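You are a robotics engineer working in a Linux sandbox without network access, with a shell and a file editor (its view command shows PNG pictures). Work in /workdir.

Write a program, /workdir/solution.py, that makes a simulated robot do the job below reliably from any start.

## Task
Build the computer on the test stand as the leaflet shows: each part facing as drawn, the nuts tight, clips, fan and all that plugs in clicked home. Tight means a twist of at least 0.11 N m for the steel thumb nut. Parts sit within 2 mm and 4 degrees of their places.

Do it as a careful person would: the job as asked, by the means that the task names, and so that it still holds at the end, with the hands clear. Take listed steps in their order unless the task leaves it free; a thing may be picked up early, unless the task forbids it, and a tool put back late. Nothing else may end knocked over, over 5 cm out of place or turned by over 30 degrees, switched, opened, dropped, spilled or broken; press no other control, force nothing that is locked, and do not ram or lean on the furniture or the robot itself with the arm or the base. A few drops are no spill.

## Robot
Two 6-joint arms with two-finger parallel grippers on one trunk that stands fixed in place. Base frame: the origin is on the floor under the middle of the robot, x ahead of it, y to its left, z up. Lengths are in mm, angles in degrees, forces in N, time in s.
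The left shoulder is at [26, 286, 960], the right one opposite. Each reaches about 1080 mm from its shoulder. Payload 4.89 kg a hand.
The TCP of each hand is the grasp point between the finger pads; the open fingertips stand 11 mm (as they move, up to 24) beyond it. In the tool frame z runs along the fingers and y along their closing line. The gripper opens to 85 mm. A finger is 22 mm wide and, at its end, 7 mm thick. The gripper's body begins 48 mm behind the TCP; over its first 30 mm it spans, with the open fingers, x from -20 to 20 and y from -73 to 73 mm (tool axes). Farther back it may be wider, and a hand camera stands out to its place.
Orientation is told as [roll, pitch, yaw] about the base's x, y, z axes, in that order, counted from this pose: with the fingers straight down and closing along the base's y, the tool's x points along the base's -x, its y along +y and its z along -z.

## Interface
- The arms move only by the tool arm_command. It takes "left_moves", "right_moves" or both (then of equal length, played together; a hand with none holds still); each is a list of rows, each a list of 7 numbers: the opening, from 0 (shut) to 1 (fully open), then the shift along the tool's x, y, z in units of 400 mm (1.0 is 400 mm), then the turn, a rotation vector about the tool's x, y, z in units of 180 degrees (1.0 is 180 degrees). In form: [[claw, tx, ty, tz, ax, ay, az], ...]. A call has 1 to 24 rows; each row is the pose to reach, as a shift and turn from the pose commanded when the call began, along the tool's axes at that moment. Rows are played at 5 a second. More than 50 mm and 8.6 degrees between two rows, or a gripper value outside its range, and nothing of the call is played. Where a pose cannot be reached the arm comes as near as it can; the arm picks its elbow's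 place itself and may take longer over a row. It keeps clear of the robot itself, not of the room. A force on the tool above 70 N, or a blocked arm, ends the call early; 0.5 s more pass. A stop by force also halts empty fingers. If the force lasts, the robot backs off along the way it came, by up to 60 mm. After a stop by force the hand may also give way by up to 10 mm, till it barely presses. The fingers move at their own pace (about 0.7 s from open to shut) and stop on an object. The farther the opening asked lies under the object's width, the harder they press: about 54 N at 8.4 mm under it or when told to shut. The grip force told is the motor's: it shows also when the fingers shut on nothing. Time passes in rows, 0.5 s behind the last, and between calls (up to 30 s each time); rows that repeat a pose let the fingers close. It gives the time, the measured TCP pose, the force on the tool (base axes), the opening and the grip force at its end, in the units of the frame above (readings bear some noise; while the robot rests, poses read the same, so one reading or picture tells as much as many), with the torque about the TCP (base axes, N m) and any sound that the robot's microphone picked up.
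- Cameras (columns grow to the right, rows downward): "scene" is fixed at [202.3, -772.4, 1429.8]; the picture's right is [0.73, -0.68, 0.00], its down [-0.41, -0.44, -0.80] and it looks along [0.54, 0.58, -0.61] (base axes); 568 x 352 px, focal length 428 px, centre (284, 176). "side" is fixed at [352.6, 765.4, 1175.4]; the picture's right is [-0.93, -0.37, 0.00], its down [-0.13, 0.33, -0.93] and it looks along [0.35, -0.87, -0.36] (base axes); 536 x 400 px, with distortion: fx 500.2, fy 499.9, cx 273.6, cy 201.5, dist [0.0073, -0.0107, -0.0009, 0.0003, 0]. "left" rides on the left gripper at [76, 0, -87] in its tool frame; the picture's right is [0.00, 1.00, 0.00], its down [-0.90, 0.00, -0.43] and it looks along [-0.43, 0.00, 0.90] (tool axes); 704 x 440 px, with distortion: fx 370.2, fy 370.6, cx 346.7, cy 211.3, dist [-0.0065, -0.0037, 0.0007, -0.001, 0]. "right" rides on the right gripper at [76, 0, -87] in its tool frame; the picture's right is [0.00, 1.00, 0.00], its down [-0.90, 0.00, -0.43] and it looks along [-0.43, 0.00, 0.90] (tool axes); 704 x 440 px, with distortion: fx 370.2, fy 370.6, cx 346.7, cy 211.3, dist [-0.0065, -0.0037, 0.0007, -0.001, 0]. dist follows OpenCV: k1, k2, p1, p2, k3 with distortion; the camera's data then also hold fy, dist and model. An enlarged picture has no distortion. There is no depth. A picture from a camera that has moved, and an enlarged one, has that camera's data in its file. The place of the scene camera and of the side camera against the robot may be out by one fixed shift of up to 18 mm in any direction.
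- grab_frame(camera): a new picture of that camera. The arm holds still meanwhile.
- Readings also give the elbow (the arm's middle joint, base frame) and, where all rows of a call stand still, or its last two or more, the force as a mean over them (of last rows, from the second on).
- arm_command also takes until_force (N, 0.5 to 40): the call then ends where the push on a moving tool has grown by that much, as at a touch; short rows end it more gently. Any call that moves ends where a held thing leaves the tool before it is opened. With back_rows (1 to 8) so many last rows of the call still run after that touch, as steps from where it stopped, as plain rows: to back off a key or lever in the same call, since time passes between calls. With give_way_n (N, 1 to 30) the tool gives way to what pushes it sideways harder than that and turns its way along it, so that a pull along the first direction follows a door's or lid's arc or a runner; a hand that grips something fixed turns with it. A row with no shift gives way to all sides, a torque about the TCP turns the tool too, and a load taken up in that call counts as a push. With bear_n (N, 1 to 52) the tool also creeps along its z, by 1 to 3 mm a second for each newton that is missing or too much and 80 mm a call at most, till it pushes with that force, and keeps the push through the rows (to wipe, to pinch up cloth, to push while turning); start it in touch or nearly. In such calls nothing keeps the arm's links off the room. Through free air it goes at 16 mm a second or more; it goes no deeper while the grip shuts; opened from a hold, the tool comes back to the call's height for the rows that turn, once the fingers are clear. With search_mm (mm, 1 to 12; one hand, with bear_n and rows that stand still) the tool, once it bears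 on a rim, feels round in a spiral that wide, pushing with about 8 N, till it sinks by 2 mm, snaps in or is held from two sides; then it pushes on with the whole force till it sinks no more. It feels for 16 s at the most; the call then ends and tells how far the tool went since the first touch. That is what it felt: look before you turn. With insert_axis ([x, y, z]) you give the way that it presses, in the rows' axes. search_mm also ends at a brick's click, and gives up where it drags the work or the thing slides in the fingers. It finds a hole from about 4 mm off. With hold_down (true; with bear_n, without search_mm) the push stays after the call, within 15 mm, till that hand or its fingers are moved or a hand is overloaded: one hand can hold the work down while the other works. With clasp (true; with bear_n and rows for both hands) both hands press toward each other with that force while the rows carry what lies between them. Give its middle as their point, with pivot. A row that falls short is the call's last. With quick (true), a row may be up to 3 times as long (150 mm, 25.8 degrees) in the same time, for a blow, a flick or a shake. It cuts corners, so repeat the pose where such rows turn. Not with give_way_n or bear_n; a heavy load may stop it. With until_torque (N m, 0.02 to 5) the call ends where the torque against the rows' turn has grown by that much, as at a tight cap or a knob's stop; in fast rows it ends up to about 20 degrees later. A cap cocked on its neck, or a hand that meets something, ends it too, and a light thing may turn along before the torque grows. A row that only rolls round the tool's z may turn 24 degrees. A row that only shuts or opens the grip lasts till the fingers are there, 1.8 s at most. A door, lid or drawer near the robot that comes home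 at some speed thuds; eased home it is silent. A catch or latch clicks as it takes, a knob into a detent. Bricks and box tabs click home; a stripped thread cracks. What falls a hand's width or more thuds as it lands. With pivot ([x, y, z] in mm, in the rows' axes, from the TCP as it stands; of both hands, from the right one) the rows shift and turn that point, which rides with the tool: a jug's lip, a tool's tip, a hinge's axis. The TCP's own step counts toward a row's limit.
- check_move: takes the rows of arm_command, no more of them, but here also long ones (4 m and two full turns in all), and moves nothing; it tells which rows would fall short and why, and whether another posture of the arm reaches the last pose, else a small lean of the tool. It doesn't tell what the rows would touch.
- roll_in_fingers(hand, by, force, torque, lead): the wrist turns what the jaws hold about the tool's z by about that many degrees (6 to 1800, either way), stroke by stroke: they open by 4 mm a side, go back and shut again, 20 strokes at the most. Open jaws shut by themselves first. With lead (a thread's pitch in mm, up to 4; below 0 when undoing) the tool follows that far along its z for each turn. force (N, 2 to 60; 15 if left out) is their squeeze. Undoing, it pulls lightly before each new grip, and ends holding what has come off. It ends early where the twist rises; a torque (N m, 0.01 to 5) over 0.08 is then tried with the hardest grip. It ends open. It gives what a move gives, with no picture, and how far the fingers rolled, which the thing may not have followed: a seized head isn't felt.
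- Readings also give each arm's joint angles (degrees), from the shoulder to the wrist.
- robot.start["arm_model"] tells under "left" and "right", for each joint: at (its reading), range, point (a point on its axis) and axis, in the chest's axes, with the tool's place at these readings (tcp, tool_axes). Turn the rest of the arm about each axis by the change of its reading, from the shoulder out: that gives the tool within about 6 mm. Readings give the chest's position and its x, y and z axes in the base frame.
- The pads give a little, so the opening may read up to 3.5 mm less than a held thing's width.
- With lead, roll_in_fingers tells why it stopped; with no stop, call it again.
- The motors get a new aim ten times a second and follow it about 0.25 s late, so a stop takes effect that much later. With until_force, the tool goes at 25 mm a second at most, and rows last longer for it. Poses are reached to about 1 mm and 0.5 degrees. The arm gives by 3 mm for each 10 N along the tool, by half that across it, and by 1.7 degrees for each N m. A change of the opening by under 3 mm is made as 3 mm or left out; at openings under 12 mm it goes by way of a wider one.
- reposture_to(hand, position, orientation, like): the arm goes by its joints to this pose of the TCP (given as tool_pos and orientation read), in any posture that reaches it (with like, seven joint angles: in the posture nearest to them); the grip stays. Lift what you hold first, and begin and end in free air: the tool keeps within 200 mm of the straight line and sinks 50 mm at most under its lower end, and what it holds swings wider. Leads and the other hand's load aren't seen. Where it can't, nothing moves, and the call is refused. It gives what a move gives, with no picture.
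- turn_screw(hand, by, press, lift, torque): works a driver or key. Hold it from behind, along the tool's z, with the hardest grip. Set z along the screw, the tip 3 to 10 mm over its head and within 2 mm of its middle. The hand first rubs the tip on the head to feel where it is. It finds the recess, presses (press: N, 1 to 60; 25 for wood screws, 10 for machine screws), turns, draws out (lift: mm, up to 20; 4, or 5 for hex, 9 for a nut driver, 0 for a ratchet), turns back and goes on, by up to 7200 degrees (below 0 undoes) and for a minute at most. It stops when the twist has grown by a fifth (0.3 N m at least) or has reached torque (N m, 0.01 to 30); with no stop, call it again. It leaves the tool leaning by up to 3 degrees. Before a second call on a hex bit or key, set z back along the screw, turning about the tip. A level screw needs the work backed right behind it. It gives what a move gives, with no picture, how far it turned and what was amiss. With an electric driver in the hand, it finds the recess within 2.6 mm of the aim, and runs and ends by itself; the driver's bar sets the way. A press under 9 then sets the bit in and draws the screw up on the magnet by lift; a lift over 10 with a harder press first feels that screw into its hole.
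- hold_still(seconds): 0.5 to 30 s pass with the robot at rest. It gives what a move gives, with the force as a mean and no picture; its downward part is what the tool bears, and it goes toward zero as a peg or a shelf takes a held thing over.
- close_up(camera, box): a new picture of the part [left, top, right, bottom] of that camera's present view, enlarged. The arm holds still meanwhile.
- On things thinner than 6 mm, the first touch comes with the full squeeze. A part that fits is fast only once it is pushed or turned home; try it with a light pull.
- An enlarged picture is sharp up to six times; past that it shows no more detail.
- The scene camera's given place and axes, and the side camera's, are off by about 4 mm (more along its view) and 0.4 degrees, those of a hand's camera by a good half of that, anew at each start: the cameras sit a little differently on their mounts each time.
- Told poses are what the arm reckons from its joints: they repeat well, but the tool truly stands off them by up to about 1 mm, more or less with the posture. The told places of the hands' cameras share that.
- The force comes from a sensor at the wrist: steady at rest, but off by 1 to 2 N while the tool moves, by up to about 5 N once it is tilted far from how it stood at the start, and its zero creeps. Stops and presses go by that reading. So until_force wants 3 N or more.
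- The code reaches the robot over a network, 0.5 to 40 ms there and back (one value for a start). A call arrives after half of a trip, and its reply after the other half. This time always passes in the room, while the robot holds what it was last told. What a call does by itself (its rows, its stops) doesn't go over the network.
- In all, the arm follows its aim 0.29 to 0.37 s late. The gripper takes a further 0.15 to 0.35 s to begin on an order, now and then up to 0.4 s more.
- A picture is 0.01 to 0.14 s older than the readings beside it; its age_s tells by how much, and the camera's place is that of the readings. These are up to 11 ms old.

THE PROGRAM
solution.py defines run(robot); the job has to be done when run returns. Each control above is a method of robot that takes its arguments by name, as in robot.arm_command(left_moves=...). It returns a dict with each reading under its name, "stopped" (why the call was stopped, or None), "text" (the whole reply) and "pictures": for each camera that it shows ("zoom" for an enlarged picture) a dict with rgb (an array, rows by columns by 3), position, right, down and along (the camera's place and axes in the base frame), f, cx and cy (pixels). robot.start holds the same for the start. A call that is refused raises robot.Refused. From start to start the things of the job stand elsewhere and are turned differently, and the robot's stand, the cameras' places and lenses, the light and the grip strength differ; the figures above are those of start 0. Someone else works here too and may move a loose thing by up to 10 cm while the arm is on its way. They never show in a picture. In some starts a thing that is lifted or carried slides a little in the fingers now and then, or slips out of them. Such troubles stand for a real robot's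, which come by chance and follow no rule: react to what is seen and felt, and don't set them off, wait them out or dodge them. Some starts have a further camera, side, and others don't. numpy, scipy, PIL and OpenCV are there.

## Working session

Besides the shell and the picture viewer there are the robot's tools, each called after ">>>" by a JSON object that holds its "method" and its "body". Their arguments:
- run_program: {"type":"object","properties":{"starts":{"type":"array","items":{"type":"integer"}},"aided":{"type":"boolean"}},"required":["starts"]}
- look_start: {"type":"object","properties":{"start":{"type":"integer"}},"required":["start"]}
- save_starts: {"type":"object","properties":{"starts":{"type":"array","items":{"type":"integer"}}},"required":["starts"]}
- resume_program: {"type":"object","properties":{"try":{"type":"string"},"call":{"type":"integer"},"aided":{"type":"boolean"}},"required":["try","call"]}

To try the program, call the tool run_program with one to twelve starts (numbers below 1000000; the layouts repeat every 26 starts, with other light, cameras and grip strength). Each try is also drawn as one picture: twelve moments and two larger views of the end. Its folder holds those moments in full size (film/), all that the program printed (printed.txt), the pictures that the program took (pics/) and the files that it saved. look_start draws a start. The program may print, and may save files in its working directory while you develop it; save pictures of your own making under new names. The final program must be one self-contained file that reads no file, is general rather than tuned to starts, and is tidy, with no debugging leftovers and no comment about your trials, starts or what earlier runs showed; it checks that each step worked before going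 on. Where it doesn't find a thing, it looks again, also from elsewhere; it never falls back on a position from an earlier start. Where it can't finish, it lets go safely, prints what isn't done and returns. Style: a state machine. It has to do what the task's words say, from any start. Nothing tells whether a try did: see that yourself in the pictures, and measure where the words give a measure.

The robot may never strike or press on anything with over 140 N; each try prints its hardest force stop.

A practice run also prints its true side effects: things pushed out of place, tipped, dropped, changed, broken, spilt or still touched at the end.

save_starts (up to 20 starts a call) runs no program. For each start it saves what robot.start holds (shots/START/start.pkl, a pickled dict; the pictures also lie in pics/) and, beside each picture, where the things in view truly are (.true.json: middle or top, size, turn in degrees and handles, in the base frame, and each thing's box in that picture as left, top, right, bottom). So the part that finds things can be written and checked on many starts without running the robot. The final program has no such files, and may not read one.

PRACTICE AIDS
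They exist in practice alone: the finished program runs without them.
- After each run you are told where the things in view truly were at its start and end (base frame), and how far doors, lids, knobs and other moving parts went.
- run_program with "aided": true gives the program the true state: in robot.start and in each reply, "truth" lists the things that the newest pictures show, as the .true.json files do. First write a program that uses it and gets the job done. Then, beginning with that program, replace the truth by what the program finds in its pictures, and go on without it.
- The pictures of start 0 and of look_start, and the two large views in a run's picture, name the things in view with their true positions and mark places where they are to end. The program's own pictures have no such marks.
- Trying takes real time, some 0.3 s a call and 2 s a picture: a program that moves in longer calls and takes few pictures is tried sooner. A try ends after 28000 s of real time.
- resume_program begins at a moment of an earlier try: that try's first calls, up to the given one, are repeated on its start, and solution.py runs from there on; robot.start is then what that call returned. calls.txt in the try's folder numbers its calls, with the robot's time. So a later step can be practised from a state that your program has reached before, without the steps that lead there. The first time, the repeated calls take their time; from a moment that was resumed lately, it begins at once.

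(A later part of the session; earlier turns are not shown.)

```bash
cd /workdir; cat src/g_kinds.py src/h_detect.py src/i_scene.py
```

```text
# ----------------------------------------------------------------------------
# Kinds of things: how they lie, how they can be held, and where they go.
# ----------------------------------------------------------------------------

ROUND = 12
BITES = np.array([3.2, 4.5, 5.8, 7.2, 8.6, 10.5, 13.0, 16.0, 20.0, 25.0])
SIDE_STEPS = np.array([-34.0, -26, -19, -13, -8, -5, -2.5, 0, 2.5, 5, 8, 13, 19, 26, 34])


class Grasps:
    """Tool poses in a part's frame, with the width held, a cost, the middle of the contact and a group of likes."""

    def __init__(self, tools, widths, costs, contacts, groups):
        self.tools, self.widths, self.costs, self.contacts, self.groups = tools, widths, costs, contacts, groups

    @staticmethod
    def single(tool, width):
        contact = apply(tool, EZ * (fingertip_reach(width) - 6))
        return Grasps(tool[None], vec(width), vec(0), contact[None], np.zeros(1, int))


class Grip:
    """Two opposite faces of a part: a box, and the axis along which the fingers close on it."""

    def __init__(self, axis, xs, ys, zs, cost=0.0):
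        self.index, self.spans, self.cost = "xyz".index(axis), np.array([xs, ys, zs], float), cost
        self.width = float(np.ptp(self.spans[self.index]))

    def _face_points(self):
        marks = [np.linspace(low, high, 1 if k == self.index else max(2, int((high - low) / 1.5) + 1))
                 for k, (low, high) in enumerate(self.spans)]
        points = np.array(list(itertools.product(*marks)))
        points[:, self.index] = self.spans[self.index].mean()
        return points

    def placements(self, shape, heavy):
        """Ways to lay the pads on the faces, as rows of Grasps without the group's number."""
        closing, middle, points = np.eye(3)[self.index], self.spans.mean(1), self._face_points()
        for angle in range(0, 360, 10):
            axes = frame_zy(rot(closing, angle) @ np.roll(closing, 1), closing)
            across, _, along = ((points - middle) @ axes).T
            for side in SIDE_STEPS:
                under = np.abs(across - side) < 9.5
                if not under.any():
                    continue
                tips = along[under].min() + BITES
                touch = under & (along < tips[:, None] - 0.3)
                share = touch / touch.sum(1, keepdims=True)
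                contacts = share @ points
                spread = np.sqrt(np.maximum(share @ length(points) ** 2 - length(contacts) ** 2, 0.1))
                lever = length((contacts - shape.centre) * (1 - closing))
                costs = (self.cost + 12 / BITES + 10 / spread + ((share @ across - side) / 5) ** 2
                         + lever / (8 if heavy else 25) + 0.1 * np.maximum(tips - along[under].max() - 7, 0))
                for k in np.flatnonzero((costs < 14) & (tips < along[under].max() + 12)):
                    place = middle + axes @ (side, 0, tips[k] - fingertip_reach(self.width))
                    yield pose(place, axes), costs[k], contacts[k], (angle, round(side / 9))

    def room(self, shape, tools):
        """Whether the hand at each tool pose touches the part nowhere but on the two faces."""
        spans = finger_spans(self.width + 0.7) + body_spans(self.width + 0.7)[:3]
        return Boxes.at(spans, tools).gaps(Boxes.at(shape.hull, np.eye(4)), 0.1) > 0


class Kind:
    """What is known of a kind of thing.

    turns is its symmetry about z; ups are the sides that usually lie up, and other_ups those that may after a fall;
    cell is the grain, in mm, at which it is searched; entry is how deep it goes into its seat.
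    """

    def __init__(self, name, shape, grips=(), count=1, turns=1, ups=(EZ,), other_ups=(), cell=2, entry=6.0, clicks=True):
        self.name, self.shape, self.grips, self.count, self.turns = name, shape, grips, count, turns
        self.ups, self.other_ups, self.cell, self.entry, self.clicks = ups, other_ups, cell, entry, clicks
        self.symmetries = pose(rotation=yaws(turns))

    def grasps(self):
        rows, groups = [], {}
        for number, grip in enumerate(self.grips):
            found = list(grip.placements(self.shape, heavy=self.shape.radius > 100))
            for (tool, cost, contact, like), fits in zip(found, grip.room(self.shape, np.array([f[0] for f in found]))):
                for flip, spin in enumerate(pose(rotation=yaws(2)) if fits else ()):
                    rows.append((tool @ spin, grip.width, cost, contact, groups.setdefault((number, like, flip), len(groups))))
        return Grasps(*map(np.array, zip(*rows)))

    def equals(self, placed):
        """All poses that mean the same; a round thing is first rolled so that its y axis is level."""
        if self.turns == ROUND and abs(placed[2, 2]) < 0.97:
            placed = pose(placed[:3, 3], frame_zy(placed[:3, 2], np.cross(EZ, placed[:3, 2])))
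        return placed @ self.symmetries


def card_kind(name, shape, plug, thickness_grips):
    ends, top = (shape.low[0], shape.high[0]), shape.high[2] - 0.2
    grips = thickness_grips + [Grip("z", square(plug), square(2), (0, top), 1.5)]
    if ends[1] - ends[0] < 78:
        grips.append(Grip("x", ends, square(2), (6.1, top), 0.5))
    return Kind(name, shape, grips, ups=(EY, EZ), other_ups=(-EY,))


BOARD = Kind("mainboard", board_shape(), [Grip(axis, about(25, 22.1), about(-13, 22), (3, 17.2)) for axis in "xy"],
             cell=4, entry=10.1, clicks=False)
NUT = Kind("thumb nut", nut_shape(), [Grip("y", square(3), square(16), (0, 10)), Grip("z", square(12), square(12), (0, 10), 4)],
           count=4, turns=ROUND, other_ups=(EX,), cell=1, entry=7.7, clicks=False)
PROCESSOR = Kind("processor", processor_shape(), [Grip("x", square(37.5), square(33), (0, 4.6)),
                                                  Grip("y", square(33), square(37.5), (0, 4.6))],
                 other_ups=(-EZ,), entry=3.5, clicks=False)
STICK = Kind("storage stick", stick_shape(), [Grip("y", square(80), square(22.1), (0, 9.7))],
             other_ups=(-EZ, EY, -EY), entry=3.6)
COOLER = Kind("cooler", cooler_shape(), [Grip("y", square(58), square(58.1), (3, 32)),
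                                         Grip("x", square(58.1), square(58), (6.7, 32), 0.5)],
              turns=2, other_ups=(-EZ, EY), entry=16.0, clicks=False)
CLIP = Kind("cooler clip", clip_shape(), [Grip("y", square(1), square(13), (0, 33)), Grip("z", square(8), square(8), (0, 34), 3)],
            count=2, turns=ROUND, ups=(EX,), other_ups=(EZ, -EZ), entry=12.9)
FAN = Kind("fan", fan_shape(), [Grip("y", square(50), square(50.1), (0, 15))], turns=4, other_ups=(-EZ, EX), entry=4.1)
MEMORY = Kind("memory module", memory_shape(), [Grip("x", square(6.35), square(133), (5.9, 31)),
                                                Grip("z", square(2), square(133), (0, 31), 3)],
              count=2, other_ups=(EX, -EX), entry=15.5)
POWER = Kind("power module", power_shape(), [Grip("y", (-4, 2), square(52.2), (6.1, 38)),
                                             Grip("x", (-3.1, 4.95), square(44), (15, 35)),
                                             Grip("z", (-3.1, -1.1), square(50), (0, 38), 2)],
             ups=(EX,), other_ups=(-EX, EZ))
NETWORK = card_kind("network card", network_shape(), 26, [Grip("y", (-33, 35), square(2), (33.6, 43.5)),
                                                          Grip("y", (-14, 35), (-2.6, 1), (10, 43.5), 1.5)])
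GRAPHICS = card_kind("graphics card", graphics_shape(), 80, [Grip("y", (-55, 56), (-5.1, 1), (10, 53.2)),
                                                             Grip("y", (-13, 29), (-12, 1), (10, 51.6))])
DIAGNOSTIC = card_kind("diagnostic card", diagnostic_shape(), 40, [Grip("y", (-33, -1), square(2), (10, 39.5)),
                                                                   Grip("y", (0, 26), (-5, 1), (17.7, 35.4))])
BEEPER = Kind("beeper", beeper_shape(), [Grip("y", square(1), square(12.5), (6.1, 17.4)),
                                         Grip("z", square(4), square(4), (0, 17.4), 3)],
              turns=ROUND, ups=(EX,), other_ups=(EZ, -EZ), cell=1)
CELL = Kind("coin cell", cell_shape(), [Grip("y", square(16), square(4.4), (11, 29)),
                                        Grip("x", square(20.8), square(4), (16, 23.4), 2)],
            other_ups=(EY, -EY), cell=1)

STAND = Kind("test stand", stand_shape(), cell=4)
RACK = Kind("rack", rack_shape(), cell=4)
BLOCK = Kind("block", block_shape(), cell=4)
REST = Kind("board rest", rest_shape(), turns=2, cell=4)
PEDESTAL = Kind("pedestal", pedestal_shape(), turns=4)

FIXTURES = [RACK, BLOCK, REST]
PARTS = [BOARD, GRAPHICS, NETWORK, DIAGNOSTIC, COOLER, FAN, MEMORY, POWER, STICK, PROCESSOR, CLIP, CELL, BEEPER, NUT]
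BOARD_ON_STAND = pose((0, 0, 18 + BOARD_THICKNESS))

# The leaflet's steps after the mainboard, each with its seat in the board's frame.
STEPS = [(kind, pose((*place, height))) for kind, places, height in (
    (NUT, BOARD_HOLES, 0.0), (PROCESSOR, [PROCESSOR_AT], 3.9), (STICK, [STICK_AT], 1.8), (COOLER, [PROCESSOR_AT], 8.95),
    (CLIP, STUDS_AT, 15.05), (FAN, [PROCESSOR_AT], 41.0), (MEMORY, MEMORY_AT, 0.6), (POWER, [POWER_AT], 0.6),
    (NETWORK, [NETWORK_AT], 0.6), (GRAPHICS, [GRAPHICS_AT], 0.6), (DIAGNOSTIC, [DIAGNOSTIC_AT], 0.6),
    (BEEPER, [BEEPER_AT], 0.6), (CELL, [CELL_AT], 0.8)) for place in places]


# ----------------------------------------------------------------------------
# Finding things: templates are tried on the view from above, and the best places are fitted.
# ----------------------------------------------------------------------------

EDGE_BINS = 8
UNSEEN = 0.45


class Template:
    """What a kind shows from above with one side up: patches of colour and edges, as probe points."""

    def __init__(self, kind, up):
        shape, size = kind.shape, 110
        self.rest = shape.resting(up)
        grain = shape.radius / 50
        above = View(np.zeros((size, size, 3), np.uint8), 5000 / grain, (54.5, 54.5), pose(EZ * 5000, np.diag([1, -1, -1])), 1.0)
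        pixels = np.indices((size, size), float).reshape(2, -1).T
        depth, owner, colours, _ = trace([(shape, self.rest)], above, pixels)
        points = above.position + above.rays(pixels) * np.where(owner == 0, depth, 5000)[:, None]
        self.patches = []
        for colour in np.unique(colours[owner == 0], axis=0):
            mask = np.all(colours == colour, axis=1).reshape(size, size)
            cells = mask.sum() * (grain / kind.cell) ** 2
            if cells > 10 and ndimage.distance_transform_edt(mask).max() - 0.5 > 0.7 * kind.cell / grain:
                patch = np.random.default_rng(0).permutation(points[mask.ravel()])
                self.patches.append((tuple(colour), patch[:int(np.clip(math.sqrt(cells), 4, 16))], cells))
        edges = EdgeSamples(shape, self.rest, above, 0.1)
        chosen = np.searchsorted(np.cumsum(edges.clear) / edges.clear.sum(), (np.arange(32) + 0.5) / 32)
        self.edge_headings = np.degrees(np.arctan2(-edges.across[chosen, 1], edges.across[chosen, 0]))
        self.probes = np.concatenate([patch for _, patch, _ in self.patches] + [edges.points[chosen]])
        self.sizes = np.array([len(patch) for _, patch, _ in self.patches] + [len(chosen)])
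        self.radius = float(length(points[owner == 0, :2]).max())
        turns = kind.turns if abs(up[2]) > 0.5 else 1
        count = 1 if turns == ROUND else math.ceil(2 * math.pi * self.radius / turns / (1.6 * kind.cell))
        self.yaws = np.arange(count) * 360.0 / turns / count


@functools.lru_cache(maxsize=None)
def template_of(kind, up):
    return Template(kind, vec(*up))


class Plan:
    """A view laid on a level plane round a point, with maps of where each colour and each edge direction shows."""

    def __init__(self, view, middle, radius, rim, cell):
        self.view, self.cell, self.level = view, cell, middle[2]
        self.size = 2 * int((1.1 * (radius + rim) + 10) / cell) + 1
        self.corner = middle[:2] - cell * (self.size // 2)
        rows, columns = np.indices((self.size, self.size))
        self.places = self.corner + cell * np.stack([columns, rows], -1)
        pixels, depth = view.project(np.dstack([self.places, np.full(rows.shape, self.level)]))
        self.seen = view.holds(pixels, 1) & (depth > 20) & ~view.behind_fingers(pixels)
        stride = int(np.clip(round(0.5 * cell * view.scale_at(middle)), 1, 4))
        self.features = view.sample(pixels, stride)
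        self.edges = self._edge_maps(0.03 + 2 * view.grain(stride))
        self.any_edge = functools.reduce(np.maximum, self.edges) * self.seen
        self.wanted = self.seen & (length(self.places - middle[:2]) < radius)
        self._colours = {}

    def _widened(self, values):
        values = cv2.dilate(np.where(self.seen, values, UNSEEN).astype(np.float32), np.ones((3, 3)))
        return cv2.blur(values, (2, 2), anchor=(0, 0)) / 2 + cv2.blur(values, (2, 2), anchor=(1, 1)) / 2

    def _edge_maps(self, floor):
        gx, gy = (cv2.Sobel(self.features, cv2.CV_32F, *order, scale=0.25) for order in ((1, 0), (0, 1)))
        xx, xy, yy = dot(gx, gx)[..., 0], dot(gx, gy)[..., 0], dot(gy, gy)[..., 0]
        strength = (xx + yy) / (xx + yy + (2 * floor) ** 2)
        double = np.arctan2(2 * xy, xx - yy)
        return [self._widened(strength * np.maximum(np.cos(double - np.float32(2 * np.pi * k / EDGE_BINS)), 0))
                for k in range(EDGE_BINS)]

    def colour(self, colour):
        if colour not in self._colours:
            expected = expected_features(vec(*colour), EZ).astype(np.float32)
            self._colours[colour] = self._widened(colour_match(self.features, expected))
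        return self._colours[colour]

    def _seeds(self, template):
        """The cells round which all of a template's colours, and edges, show in about the right amounts."""
        window = (2 * int(template.radius / self.cell) + 1,) * 2
        amounts = [cv2.boxFilter(np.maximum(self.colour(colour) - UNSEEN, 0), -1, window, normalize=False) / (0.55 * cells)
                   for colour, _, cells in template.patches]
        shares = np.minimum(amounts + [cv2.blur(self.any_edge, window) / 0.25], 1)
        return self.places[(shares.prod(0) > 0.25) & self.wanted]

    def _values(self, template, seeds, probes, every=1):
        """For some of the probes, each yaw (or every second) and each seed, the value of the probe's map."""
        eye, angles = self.view.position, template.yaws[::every]
        points = template.probes[probes]
        grow = ((eye[2] - self.level) / (eye[2] - self.level - points[:, 2]))[:, None, None]
        starts = np.rint((eye[:2] + (seeds - eye[:2]) * grow - self.corner) / self.cell)
        offsets = points[:, None, :1] * direction(angles) + points[:, None, 1:2] * direction(angles + 90)
        patch_layers = np.repeat(EDGE_BINS + np.arange(len(template.patches)), template.sizes[:-1])
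        bins = np.rint((template.edge_headings[:, None] + angles) * EDGE_BINS / 180) % EDGE_BINS
        layers = np.vstack([np.tile(patch_layers[:, None], len(angles)), bins])[probes]
        steps = np.rint(offsets * grow / self.cell) @ (1, self.size, 0) + layers * self.size ** 2
        maps = np.array(self.edges + [self.colour(colour) for colour, _, _ in template.patches])
        return maps.take(steps.astype(np.intp)[:, :, None] + (starts @ (1, self.size)).astype(np.intp)[:, None], mode="clip")

    def matches(self, template, count):
        """The best places of a template, as (score, pose)."""
        seeds, probes = self._seeds(template), np.arange(len(template.probes))
        most = max(80, 6000 // len(template.yaws))
        if len(seeds) > most:
            pieces = np.array_split(seeds, math.ceil(len(seeds) / (4 * most)))
            rough = np.concatenate([self._values(template, piece, probes[::3], 2).sum(0).max(0) for piece in pieces])
            seeds = seeds[np.argsort(-rough)[:most]]
        if not len(seeds):
            return []
        means = np.array([part.mean(0) for part in np.split(self._values(template, seeds, probes), np.cumsum(template.sizes)[:-1])])
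        scores = (means[-1] * np.exp(np.average(np.log(0.05 + 0.95 * means[:-1]), 0, template.sizes[:-1]))).T
        best, found = scores.max(1), []
        while len(found) < count and best.max() > 0.15:
            k = best.argmax()
            found.append((best[k], pose((*seeds[k], self.level), rot(EZ, template.yaws[scores[k].argmax()])) @ template.rest))
            best[length(seeds - seeds[k]) < max(0.35 * template.radius, 10)] = 0
        return found


def candidates(kinds, sights, all_ups=False):
    """Template matches for each kind, the best first, as (score, pose, view).  Sights are (view, middle, radius)."""
    found = {kind: [] for kind in kinds}
    for view, middle, radius in sights:
        for cell in {kind.cell for kind in kinds}:
            alike = [kind for kind in kinds if kind.cell == cell]
            plan = Plan(view, middle, radius, max(kind.shape.radius for kind in alike), cell)
            for kind in alike:
                for up in kind.ups + kind.other_ups * all_ups:
                    found[kind] += [(*match, view) for match in plan.matches(template_of(kind, tuple(up)), 2 * kind.count)]
    return {kind: sorted(matches, key=lambda match: -match[0]) for kind, matches in found.items()}


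def best_views(views, point, count=3):
    """The views that show a point largest, and well inside the picture."""
    rated = []
    for view in views:
        pixel, depth = view.project(point)
        if depth > 20 and view.holds(pixel, 12) and not view.behind_fingers(pixel):
            rated.append((view.scale_at(point) * unit(view.position - point)[2] ** 2, view))
    return [view for _, view in sorted(rated, key=lambda item: -item[0])[:count]]


def judge(shape, placed, views, others):
    """How well a placed shape explains the views, from 0 to 1."""
    return edge_quality(shape, placed, views, others, budget=200, tolerance=0.5)[0] * colour_quality(shape, placed, views, others)


def look_alikes(kind, placed):
    """The poses that have nearly the outline of the given one."""
    shape = kind.shape
    spins = [rot(axis, 180) for axis in ((EX,) if kind.turns > 1 else (EX, EY, EZ))]
    if kind is PROCESSOR:
        spins += [rot(EZ, 90), rot(EZ, -90)]
    return [placed @ pose(shape.centre - spin @ shape.centre, spin) for spin in spins]


def refine(kind, start, views, others, reach):
    """Fit a kind to views from a rough pose, trying the other ways round, too.  Gives (score, pose)."""
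    shape = kind.shape
    lean = 12 if kind.grips else 0.3

    def fitted(placed, within):
        prior = placed, stiffness((3 * within, 3 * within, 12 if kind.grips else 1), (lean, lean, 10))
        placed = fit_shape(shape, placed, views, within, prior, others, budget=120, finest=1.0).pose
        return judge(shape, placed, views, others), placed

    best = fitted(start, reach)
    if best[0] > 0.1:
        rivals = [(judge(shape, placed, views, others), placed) for placed in look_alikes(kind, best[1])]
        rival = max(rivals, key=lambda item: item[0])
        if rival[0] > 0.6 * best[0]:
            best = max(best, fitted(rival[1], 2), key=lambda item: item[0])
    return best


# ----------------------------------------------------------------------------
# The scene: what is where.
# ----------------------------------------------------------------------------

# Boxes in the stand's frame: the benches, the wall, the leaflet, and the neighbours' work on either side.
KEEP_OUT = [((-2000, 2000), (-262, 600), (-740, 0)), ((-2000, 2000), (322, 600), (0, 1200)),
            ((-245, 225), (122, 330), (0, 50)), ((-245, 225), (150, 330), (50, 130)), ((-245, 225), (195, 330), (130, 280)),
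            ((-1200, -535), (-230, 330), (0, 55)), ((-1200, -600), (120, 330), (0, 280)),
            ((-1250, -690), (-190, 330), (0, 420)), ((575, 1200), (-330, 100), (0, 45))]
BENCH_AREA = ((-530, 580), (-275, 300))
SURE, POSSIBLE = 0.42, 0.2


class Thing:
    """A thing that was found; seat is its place in the board's frame once it is fitted."""

    def __init__(self, kind, placed, score=1.0):
        self.kind, self.pose, self.score = kind, placed, score
        self.seat = None

    @property
    def centre(self):
        return apply(self.pose, self.kind.shape.centre)

    @property
    def body(self):
        return self.kind.shape, self.pose

    @property
    def loose(self):
        return bool(self.kind.grips) and self.seat is None

    def boxes(self, tag=0):
        return Boxes.at(self.kind.shape.hull, self.pose, tag)


class Scene:
    """All that stands on the bench.  What a hand holds is not among the things."""

    def __init__(self, stand):
        self.stand = Thing(STAND, stand)
        self.things = [self.stand]
        self.in_hand = None

    @property
    def level(self):
        return self.stand.pose[2, 3]

    def local(self, points):
        return apply(inverse(self.stand.pose), points)

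    def of_kind(self, kind):
        return [thing for thing in self.things if thing.kind is kind]

    def missing(self, kind):
        return kind.count - len(self.of_kind(kind)) - (self.in_hand is not None and self.in_hand.kind is kind)

    def near(self, point, gap, but=None):
        """The things that may come within a gap of a point."""
        return [thing for thing in self.things
                if thing is not but and length(thing.centre - point) < gap + thing.kind.shape.radius]

    def obstacles(self, but=()):
        """Boxes tagged with their thing's index; the fixed surroundings bear -1."""
        return Boxes.joined([Boxes.at(KEEP_OUT, self.stand.pose, -1)]
                            + [thing.boxes(k) for k, thing in enumerate(self.things) if thing not in but])

    def occluders(self, kind, placed, but=None):
        return [thing.body for thing in self.near(apply(placed, kind.shape.centre), kind.shape.radius + 15, but)]

    def plausible(self, kind, placed, but=None):
        """Whether a pose is on the bench and sunk neither into it nor into another thing."""
        x, y, _ = self.local(apply(placed, kind.shape.centre))
        lowest = apply(placed, kind.shape.vertices)[:, 2].min() - self.level
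        if not (BENCH_AREA[0][0] < x < BENCH_AREA[0][1] and BENCH_AREA[1][0] < y < BENCH_AREA[1][1] and -5 < lowest < 85):
            return False
        points = apply(placed, kind.shape.inside[::1 + len(kind.shape.inside) // 150])
        rivals = [thing for thing in self.near(points.mean(0), kind.shape.radius, but) if thing.kind not in FIXTURES + [PEDESTAL]]
        return all(thing.kind.shape.holds(apply(inverse(thing.pose), points)).mean() < 0.15 for thing in rivals)

    def covered(self, point, view):
        """Whether a view shows a known part at a point."""
        parts = [thing.body for thing in self.near(point, 10) if thing.kind.grips]
        return trace(parts, view, view.project(point)[0][None])[1][0] >= 0

    def discover(self, sights, kinds, all_ups=False):
        """Look in the sights for the things of these kinds that are not known yet."""
        kinds = [kind for kind in kinds if self.missing(kind) > 0]
        views = [view for view, _, _ in sights]
        for kind, matches in candidates(kinds, sights, all_ups).items():
            found, tried = [], []
            matches.sort(key=lambda match: -match[0] * (0.6 if self.covered(match[1][:3, 3], match[2]) else 1))
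            for _, start, view in matches:
                centre = apply(start, kind.shape.centre)
                apart = max(0.3 * kind.shape.radius, 9)
                if any(length((centre - thing.centre)[:2]) < apart for thing in self.of_kind(kind) + [f for f in found if f.score > SURE]):
                    continue
                if any(shift < 4 and turn < 15 for shift, turn in (distance(start, other) for other in tried)):
                    continue
                tried.append(start)
                chosen = [view] + best_views([v for v in views if v is not view], centre, 2 + 2 * (kind.cell > 2))
                score, placed = refine(kind, start, chosen, self.occluders(kind, start), 2.5 * kind.cell + 2)
                if score > POSSIBLE and self.plausible(kind, placed):
                    found.append(Thing(kind, placed, score))
                if sum(thing.score > SURE for thing in found) >= self.missing(kind) or len(tried) >= 2 * self.missing(kind) + 4:
                    break
            for thing in sorted(found, key=lambda thing: -thing.score):
                if self.missing(kind) > 0 and self.plausible(kind, thing.pose):
                    self.things.append(thing)


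def bench_gain(views, stand):
    """The gains that make the commonest colour round the stand the bench's grey."""
    places = [(x, y, 0) for x in range(-400, 400, 12) for y in range(-240, 110, 12) if x < -135 or y < -125]
    colours = []
    for view in views:
        pixels, _ = view.project(apply(stand, places))
        pixels = pixels[view.holds(pixels) & ~view.behind_fingers(pixels)].astype(int)
        colours.append(cv2.blur(view.rgb, (5, 5))[pixels[:, 1], pixels[:, 0]])
    colours = np.concatenate(colours).astype(float)
    colours = colours[::1 + len(colours) // 800]
    features = colour_features(colours) * (0.4, 1, 1)
    alike = length(features[:, None] - features) < 0.05
    greyish = length(features[:, 1:]) < 0.3
    return np.float32(BENCH / np.median(colours[alike[(alike.sum(1) * greyish).argmax()]], axis=0))
```

```bash
cd /workdir; cat src/j_arm.py src/k_travel.py src/l_calib.py; cat tools/lib.py tools/sv.py tools/t_det.py tools/t_dbg.py
```

```text
# ----------------------------------------------------------------------------
# One arm with its hand and camera.
# ----------------------------------------------------------------------------

FULL_OPENING = 85.0
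JOINT_MARGIN = 3.0


class Trouble(Exception):
    """A step did not work; the state machine looks again and tries anew."""


def camera_pose(picture):
    axes = np.column_stack([picture["right"], picture["down"], picture["along"]])
    return pose(picture["position"], Rotation.from_matrix(axes).as_matrix())


class Arm:
    """Keeps the commanded pose (aim), the last readings, the camera's calibration and what the hand holds."""

    def __init__(self, robot, name):
        start = robot.start
        self.robot, self.name = robot, name
        self.kinematics = Kinematics(start["arm_model"][name],
                                     pose(start["chest position"], np.array(start["chest axes"]).T))
        self._read(start)
        self.aim, self.asked = self.pose, min(self.opening, FULL_OPENING)
        picture = start["pictures"][name]
        self.told_mount = inverse(self.pose) @ camera_pose(picture)
        self.mount = self.told_mount
        self.focal, self.centre = picture["f"], vec(picture["cx"], picture["cy"])
        self.size = vec(*picture["rgb"].shape[1::-1])
        self.gain = np.ones(3, np.float32)
        self.held, self.hold = None, None

    def _read(self, reply):
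        angles = Rotation.from_euler("xyz", reply[self.name + "_orientation"], degrees=True)
        self.pose = pose(reply[self.name + "_tool_pos"], angles.as_matrix() @ FINGERS_DOWN)
        self.force = vec(*reply[self.name + "_ft_force"])
        self.torque = vec(*reply[self.name + "_torque"])
        self.opening = reply[self.name + "_opening"]
        self.grip_force = reply[self.name + "_grip_force"]
        self.text = reply.get("text", "")

    def posture(self, tool, margin=JOINT_MARGIN):
        """Joint angles for a tool pose, or None where it is not reached with the margin."""
        q = self.kinematics.solve(tool)
        return q if self.kinematics.margin(q) >= margin else None

    def boxes(self, postures, opening=None, load=None):
        """Boxes round arm, hand and a load (shape, pose in the tool), tagged by posture."""
        opening = self.opening if opening is None else opening
        tools = np.array([self.kinematics.forward(q) for q in postures])
        groups = [link_boxes(self.kinematics, postures), Boxes.at(finger_spans(opening) + body_spans(opening), tools)]
        if load is not None:
            groups.append(Boxes.at(load[0].hull, tools @ load[1]))
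        return Boxes.joined(groups)

    @property
    def load(self):
        return None if self.held is None else (self.held.shape, self.hold)

    def play(self, poses, opening=None, **options):
        """Go through poses, one a row.  Gives the reason if the move was stopped."""
        if opening is not None:
            self.asked = float(np.clip(opening, 0, FULL_OPENING))
        for first in range(0, len(poses), 24):
            steps = [inverse(self.aim) @ p for p in poses[first:first + 24]]
            rows = [[self.asked / FULL_OPENING, *(s[:3, 3] / 400).tolist(), *(rot_vector(s) / 180).tolist()] for s in steps]
            reply = self.robot.arm_command(**{self.name + "_moves": rows}, **options)
            self._read(reply)
            self.aim = self.pose if reply["stopped"] else self.aim @ pose(steps[-1][:3, 3], rot_from_vector(rot_vector(steps[-1])))
            if reply["stopped"]:
                return reply["stopped"]
        return None

    def line(self, goal, step=20.0, turn_step=6.0, rest=0, opening=None, **options):
        return self.play(line_of_poses(self.aim, goal, step, turn_step) + [goal] * rest, opening, **options)

    def rest(self, rows=2, opening=None):
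        return self.play([self.aim] * rows, opening)

    def settle(self, goal, tolerance=0.2):
        """Nudge the aim until the measured pose is the goal."""
        for _ in range(5):
            shift, turn = distance(self.pose, goal)
            if shift <= tolerance and turn <= tolerance:
                break
            self.line(self.aim @ inverse(self.pose) @ goal, rest=2)

    def look(self, point=None, half=None):
        """An undistorted picture: the whole view, or enlarged to about half (mm) above and below a point."""
        low, high = vec(0, 0), self.size
        if point is not None:
            local = apply(inverse(self.pose @ self.mount), point)
            middle = self.centre + self.focal * local[:2] / max(local[2], 30.0)
            extent = self.size * float(np.clip(2 * self.focal * half / max(local[2], 30.0) / self.size[1], 1 / 6, 1))
            low = np.clip(middle - extent / 2, 0, self.size - extent)
            high = low + extent
        corners = [int(round(v)) for v in (*low, *high)]
        picture = self.robot.close_up(camera=self.name, box=corners)["pictures"]["zoom"]
        self.pose = camera_pose(picture) @ inverse(self.told_mount)
        view = View(picture["rgb"], picture["f"], (picture["cx"], picture["cy"]), self.pose @ self.mount, self.gain)
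        view.tool, view.arm = self.pose, self
        view.blockers = [(pad_shape(self.opening), self.pose), (finger_shape(self.opening), self.pose)]
        return view


# ----------------------------------------------------------------------------
# Travel through free air.
# ----------------------------------------------------------------------------

TRAVEL_GAP = 12.0


def postures_between(kinematics, stops):
    """Postures from the first stop through the others, so close together that each is one row."""
    path = [stops[0]]
    for a, b in zip(stops, stops[1:]):
        count = max(1, math.ceil(np.abs(b - a).max() / 8))
        while True:
            piece = [a + (b - a) * k / count for k in range(count + 1)]
            tools = [kinematics.forward(q) for q in piece]
            excess = max(max(shift / 40, turn / 8) for shift, turn in map(distance, tools, tools[1:]))
            if excess <= 1:
                break
            count = math.ceil(count * excess)
        path += piece[1:]
    return path


def raised(arm, tool, height):
    """The posture for a tool pose lifted by height, drawn back toward the shoulder as far as reach demands."""
    back = unit((arm.kinematics.base - tool[:3, 3]) * (1, 1, 0))
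    for pull in (0, 30, 70, 130):
        q = arm.posture(shifted(tool, EZ * height + back * pull), 1.0)
        if q is not None:
            return q
    return None


def find_route(arm, start, goal, obstacles, opening, load):
    """The lowest clear route between two tool poses as a list of postures, or None."""
    ends = [arm.kinematics.solve(start), arm.posture(goal, 1.0)]
    if ends[0] is None or ends[1] is None:
        return None
    at_ends = arm.boxes(ends, opening, load).gaps(obstacles, TRAVEL_GAP)
    if at_ends[1] < 0.5:
        return None
    top = max(start[2, 3], goal[2, 3])
    home = vec(ends[0][0] / 2 + ends[1][0] / 2, -5, 100, 95, 90, ends[0][5] / 2 + ends[1][5] / 2)
    for height in (None, 0, 25, 55, 100, 170, 260, 261):
        stops = [] if height is None else [raised(arm, t, top + height - t[2, 3]) for t in (start, goal)]
        if any(q is None for q in stops):
            continue
        path = postures_between(arm.kinematics, ends[:1] + stops[:1] + [home] * (height == 261) + stops[1:] + ends[1:])
        fine = [(a + b) / 2 for a, b in zip(path, path[1:])] + path
        places = np.array([arm.kinematics.forward(q)[:3, 3] for q in fine])
        needed = [gap - 1 + 0.15 * np.linalg.norm(places - t[:3, 3], axis=1) for gap, t in zip(at_ends, (start, goal))]
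        if np.all(arm.boxes(fine, opening, load).gaps(obstacles, TRAVEL_GAP) >= np.minimum(np.minimum(*needed), TRAVEL_GAP)):
            return path
    return None


def viewpoints(arm, point, tilt, azimuth, range_mm):
    """Tool poses whose camera sees a point from a direction, the one nearest to the present posture first."""
    along = -(EZ * math.cos(math.radians(tilt)) + direction(azimuth) * math.sin(math.radians(tilt)))
    now = arm.kinematics.solve(arm.aim)
    found = []
    for roll in range(0, 360, 20):
        camera = pose(point - along * range_mm, frame_zy(along, direction(roll) + 1e-3 * EZ) @ rot(EX, -7))
        tool = camera @ inverse(arm.mount)
        q = arm.posture(tool)
        if q is not None:
            found.append((0.3 * np.abs(q - now).max() + abs(q[4] - 90) + 0.2 * abs(q[5]) + angle_between(tool[:3, 2], -EZ), tool))
    return [tool for _, tool in sorted(found, key=lambda item: item[0])]


# ----------------------------------------------------------------------------
# Calibrating a hand's camera.
# ----------------------------------------------------------------------------

def calibrate(arm, pad_views, stand_views, stand, reaches):
    """Find the camera's true mount from pictures of the own finger pads and of the stand.  Gives the stand's pose."""
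    shape = stand_shape()
    loose = np.r_[[4.0] * 3, [0.5] * 3, [20.0] * 3, 0.5, 0.5, 5.0]
    for reach in reaches:
        terms = []
        for view in pad_views + stand_views:
            view.camera = view.tool @ arm.mount
            if view in stand_views:
                samples = EdgeSamples(shape, stand, view, reach)
            else:
                bare = View(view.rgb, view.focal, view.centre, view.camera, view.gain)
                samples = EdgeSamples(*view.blockers[0], bare, reach / 2, view.blockers[1:])
            if samples.count > 3:
                of_camera = -samples.jacobian(view.position) @ np.kron(np.eye(2), view.camera[:3, :3])
                terms.append((samples, np.hstack([of_camera, samples.jacobian(stand[:3, 3]) * (view in stand_views)])))
        so_far = inverse(arm.told_mount) @ arm.mount
        lean = rot_vector(rot_between(EZ, stand[:3, 2]))
        bias = -np.r_[so_far[:3, 3], rot_vector(so_far), 0, 0, 0, lean] / loose ** 2
        change, _ = anneal(terms, np.diag(loose ** -2.0), bias, 0.6 * reach)
        arm.mount = arm.mount @ pose(change[:3], rot_from_vector(change[3:6]))
        stand = moved(stand, change[6:], stand[:3, 3])
    for view in pad_views + stand_views:
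        view.camera = view.tool @ arm.mount
    return stand
"""loads the sources with fit parameters P(..) live"""
import re,pickle,sys,time
W='/workdir/'
class PVs(list):
    used=set()
    def __getitem__(s,i): s.used.add(i); return list.__getitem__(s,i)
MSRC=open(W+'src/d_models.py').read()
_m=list(re.finditer(r'\bP\((-?[\d.]+)\)',MSRC))
PV=PVs(float(m.group(1)) for m in _m)
_c=iter(range(9999))
MCODE=compile(re.sub(r'\bP\((-?[\d.]+)\)',lambda m:f'PV[{next(_c)}]',MSRC),'models','exec')
for f in('a_geom','b_kin','c_solid'): exec(compile(open(W+f'src/{f}.py').read(),f,'exec'))
exec(MCODE)
import glob
for f in sorted(glob.glob(W+'src/[e-z]_*.py')): exec(compile(open(f).read(),f,'exec'))
def remodel(): exec(MCODE,globals())
def write_params():
    it=iter(list(PV)); open(W+'src/d_models.py','w').write(re.sub(r'\bP\((-?[\d.]+)\)',lambda m:'P(%.1f)'%next(it),MSRC))
def pline(i): return MSRC.count('\n',0,_m[i].start())+1
_L={}
def load(run):
    if run not in _L: _L[run]=pickle.load(open(W+f'runs/{run}/log.pkl','rb'))
    return _L[run]
def campose(p): return pose(p['position'],Rotation.from_matrix(np.column_stack([p['right'],p['down'],p['along']])).as_matrix())
def mkview(l,gain=(1,1,1)):
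    p=l['pic']; v=View(p['rgb'],p['f'],(p['cx'],p['cy']),campose(p),np.float32(gain)*np.ones(3,np.float32)); return v
def overlay(view,bodies,scale=1.0,gamma=0.75):
    im=(255*np.clip((view.rgb*view.gain)[:,:,::-1]/255.,0,1)**gamma).astype(np.uint8)
    im=cv2.resize(im,None,fx=scale,fy=scale,interpolation=cv2.INTER_AREA if scale<1 else cv2.INTER_CUBIC)
    for k,(sh,T) in enumerate(bodies):
        s=EdgeSamples(sh,T,view,0.3,[b for j,b in enumerate(bodies) if j!=k],budget=4000)
        if not s.count: continue
        a=s.agreement(1.5)
        for p,g in zip((s.pixels+0.5)*scale-0.5,a):
            x,y=int(round(p[0])),int(round(p[1]))
            if 0<=y<im.shape[0] and 0<=x<im.shape[1]: im[y,x]=(0,255,0) if g>0.25 else (0,0,255)
    return im
sys.path.insert(0,W+'tools')
from mont import mont
from lib import *
import glob
def sload(s):
    f=sorted(glob.glob(W+f'runs/*_start{s}/survey.pkl'))[-1]; d=pickle.load(open(f,'rb'))
    for l in d['log']:
        v=View(cv2.imdecode(l['jpg'],1),l['f'],l['c'],l['tool']@l['mount'],np.ones(3,np.float32)); v.tool=l['tool']; v.tag=l['tag']; v.hand=l['hand']; v.opening=l['opening']; v.told=l['mount']
        v.blockers=[(pad_shape(l['opening']),l['tool']),(finger_shape(l['opening']),l['tool'])]; l['view']=v
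    d['views']=[l['view'] for l in d['log']]
    return d
if __name__=='__main__':
    d=sload(int(sys.argv[1])); V=[v for v in d['views'] if re.search(sys.argv[2],v.tag)]
    mont([overlay(v,[],float(sys.argv[4])) for v in V],W+'v/a.png',int(sys.argv[3]),1,[v.hand[0]+' '+v.tag for v in V])
from sv import *
import os
class A: pass
NAMES={'mainboard':'mainboard','thumb nut':'nut','processor':'processor','storage stick':'stick','cooler':'finned','cooler clip':'clip','fan':'fan','memory module':'memory','power module':'power','network card':'network','graphics card':'graphics','diagnostic card':'diagnostic','beeper':'beeper','coin cell':'cell'}
def prep(s):
    d=sload(s); f=f'/workdir/v/cal{s}.pkl'
    C=pickle.load(open(f,'rb')) if os.path.exists(f) else {}
    for h in('left','right'):
        V=[v for v in d['views'] if v.hand==h]
        if h not in C:
            a=A(); a.told_mount=a.mount=V[0].told
            pads=[v for v in V if v.tag.startswith('pads')]; cal=[v for v in V if v.tag.startswith('cal')]
            g=bench_gain(cal or [v for v in V if v.tag.startswith('s')],d['B']); B=d['B']
            for v in V: v.gain=g
            if cal: B=calibrate(a,pads,cal,fit_shape(STAND.shape,B,cal,30,finest=4).pose,(8,5,3,2,1.2,0.8))
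            C[h]=(g,a.mount,B if cal else None)
        for v in V: v.gain=C[h][0]; v.camera=v.tool@C[h][1]
    pickle.dump(C,open(f,'wb'))
    d['stand']=C['right'][2] if s!=9 else C['left'][2]; d['C']=C
    Wd=d['B']@inverse(pose([865,-120,740],rot(EZ,-90)))
    d['sights']=[(v,apply(Wd,[*map(float,v.tag[1:].split('_')[:2]),746]),125) for v in d['views'] if v.tag.startswith('s')]
    return d
def draw(d,scene,res=1.0):
    S=d['stand']; xs=np.arange(-560,600,res); ys=np.arange(310,-280,-res)
    P=apply(S,np.stack([np.repeat(xs[None],len(ys),0),np.repeat(ys[:,None],len(xs),1),np.full((len(ys),len(xs)),8.)],-1))
    out=np.zeros(P.shape,np.uint8); best=np.full(P.shape[:2],1e9)
    for v,m,_ in d['sights']:
        px,dep=v.project(P); sc=length(P-m); ok=v.holds(px,2)&~v.behind_fingers(px)&(dep>0)&(sc<best)
        im=cv2.remap(overlay(v,[t.body for t in scene.things if length(t.centre-m)<200+t.kind.shape.radius],1,1),px.astype(np.float32),None,cv2.INTER_LINEAR); out[ok]=im[ok]; best[ok]=sc[ok]
    for t in scene.things:
        x,y,z=scene.local(t.centre); cv2.putText(out,f'{t.kind.name[:4]}{t.score:.2f}',(int((x+560)/res),int((310-y)/res)-10),0,.4,(0,255,255))
    return out
if __name__=='__main__':
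  ims=[]
  for s in map(int,sys.argv[2:]):
    d=prep(s); t=time.process_time(); sc=Scene(d['stand'])
    sc.discover(d['sights'],PARTS[:1]+FIXTURES+PARTS[1:]); t1=time.process_time()-t
    m1=[k.name for k in PARTS if sc.missing(k)]
    sc.discover(d['sights'],PARTS,True); t2=time.process_time()-t
    errs=[]
    for tr in d['truth']:
        ks=[k for k in PARTS if NAMES[k.name] in tr['name']]
        if not ks: continue
        e=min([length(t.centre-tr['centre']) for t in sc.of_kind(ks[0])] or [999])
        if e>3: errs.append((ks[0].name,round(float(e)),tr['centre']))
    print(s,f'{t1:.1f} {t2:.1f}','miss1',m1,'miss',[k.name for k in PARTS+FIXTURES if sc.missing(k)],'low',[(t.kind.name,round(t.score,2)) for t in sc.things if t.score<0.42],'err',errs,flush=True)
    pickle.dump((d['stand'],[(t.kind.name,t.pose,t.score) for t in sc.things[1:]]),open(f'/workdir/v/scene{s}.pkl','wb'))
    if sys.argv[1]=='d': ims.append(draw(d,sc))
  if ims: mont(ims,W+'v/a.png',1,1,sys.argv[2:])
from t_det import *
s=int(sys.argv[1]); d=prep(s); B,T=pickle.load(open(f'/workdir/v/scene{s}.pkl','rb')); K={k.name:k for k in PARTS+FIXTURES}
views=[v for v,_,_ in d['sights']]; ims=[]
for name in sys.argv[2].split(','):
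    kind=globals()[name]; sc=Scene(B); sc.things+=[Thing(K[n],p,q) for n,p,q in T if n!=kind.name]
    M=candidates([kind],d['sights'],len(sys.argv)>4)[kind]
    for q,start,view in M[:int(sys.argv[3])]:
        c=apply(start,kind.shape.centre); ch=[view]+best_views([v for v in views if v is not view],c,2); O=sc.occluders(kind,start)
        r,p=refine(kind,start,ch,O,2.5*kind.cell+2)
        print(name,round(q,2),np.round(c),'->',np.round(apply(p,kind.shape.centre),1),np.round(p[2,:3],2),round(r,2),'e',[round(edge_quality(kind.shape,p,[v],O,tolerance=.5)[0],2) for v in ch],'c',[round(colour_quality(kind.shape,p,[v],O),2) for v in ch],sc.plausible(kind,p))
        for v in ch:
            z=200/(2.4*kind.shape.radius*v.scale_at(c)); px=v.project(c)[0]; w=View(cv2.warpAffine(v.rgb,np.float32([[z,0,100-z*px[0]],[0,z,100-z*px[1]]]),(200,200),flags=cv2.INTER_CUBIC),v.focal*z,100+z*(v.centre-px),v.camera,v.gain)
            ims.append(overlay(w,[(kind.shape,p)],1,1))
mont(ims,W+'v/a.png',9,1,[str(k//3) for k in range(len(ims))])
```

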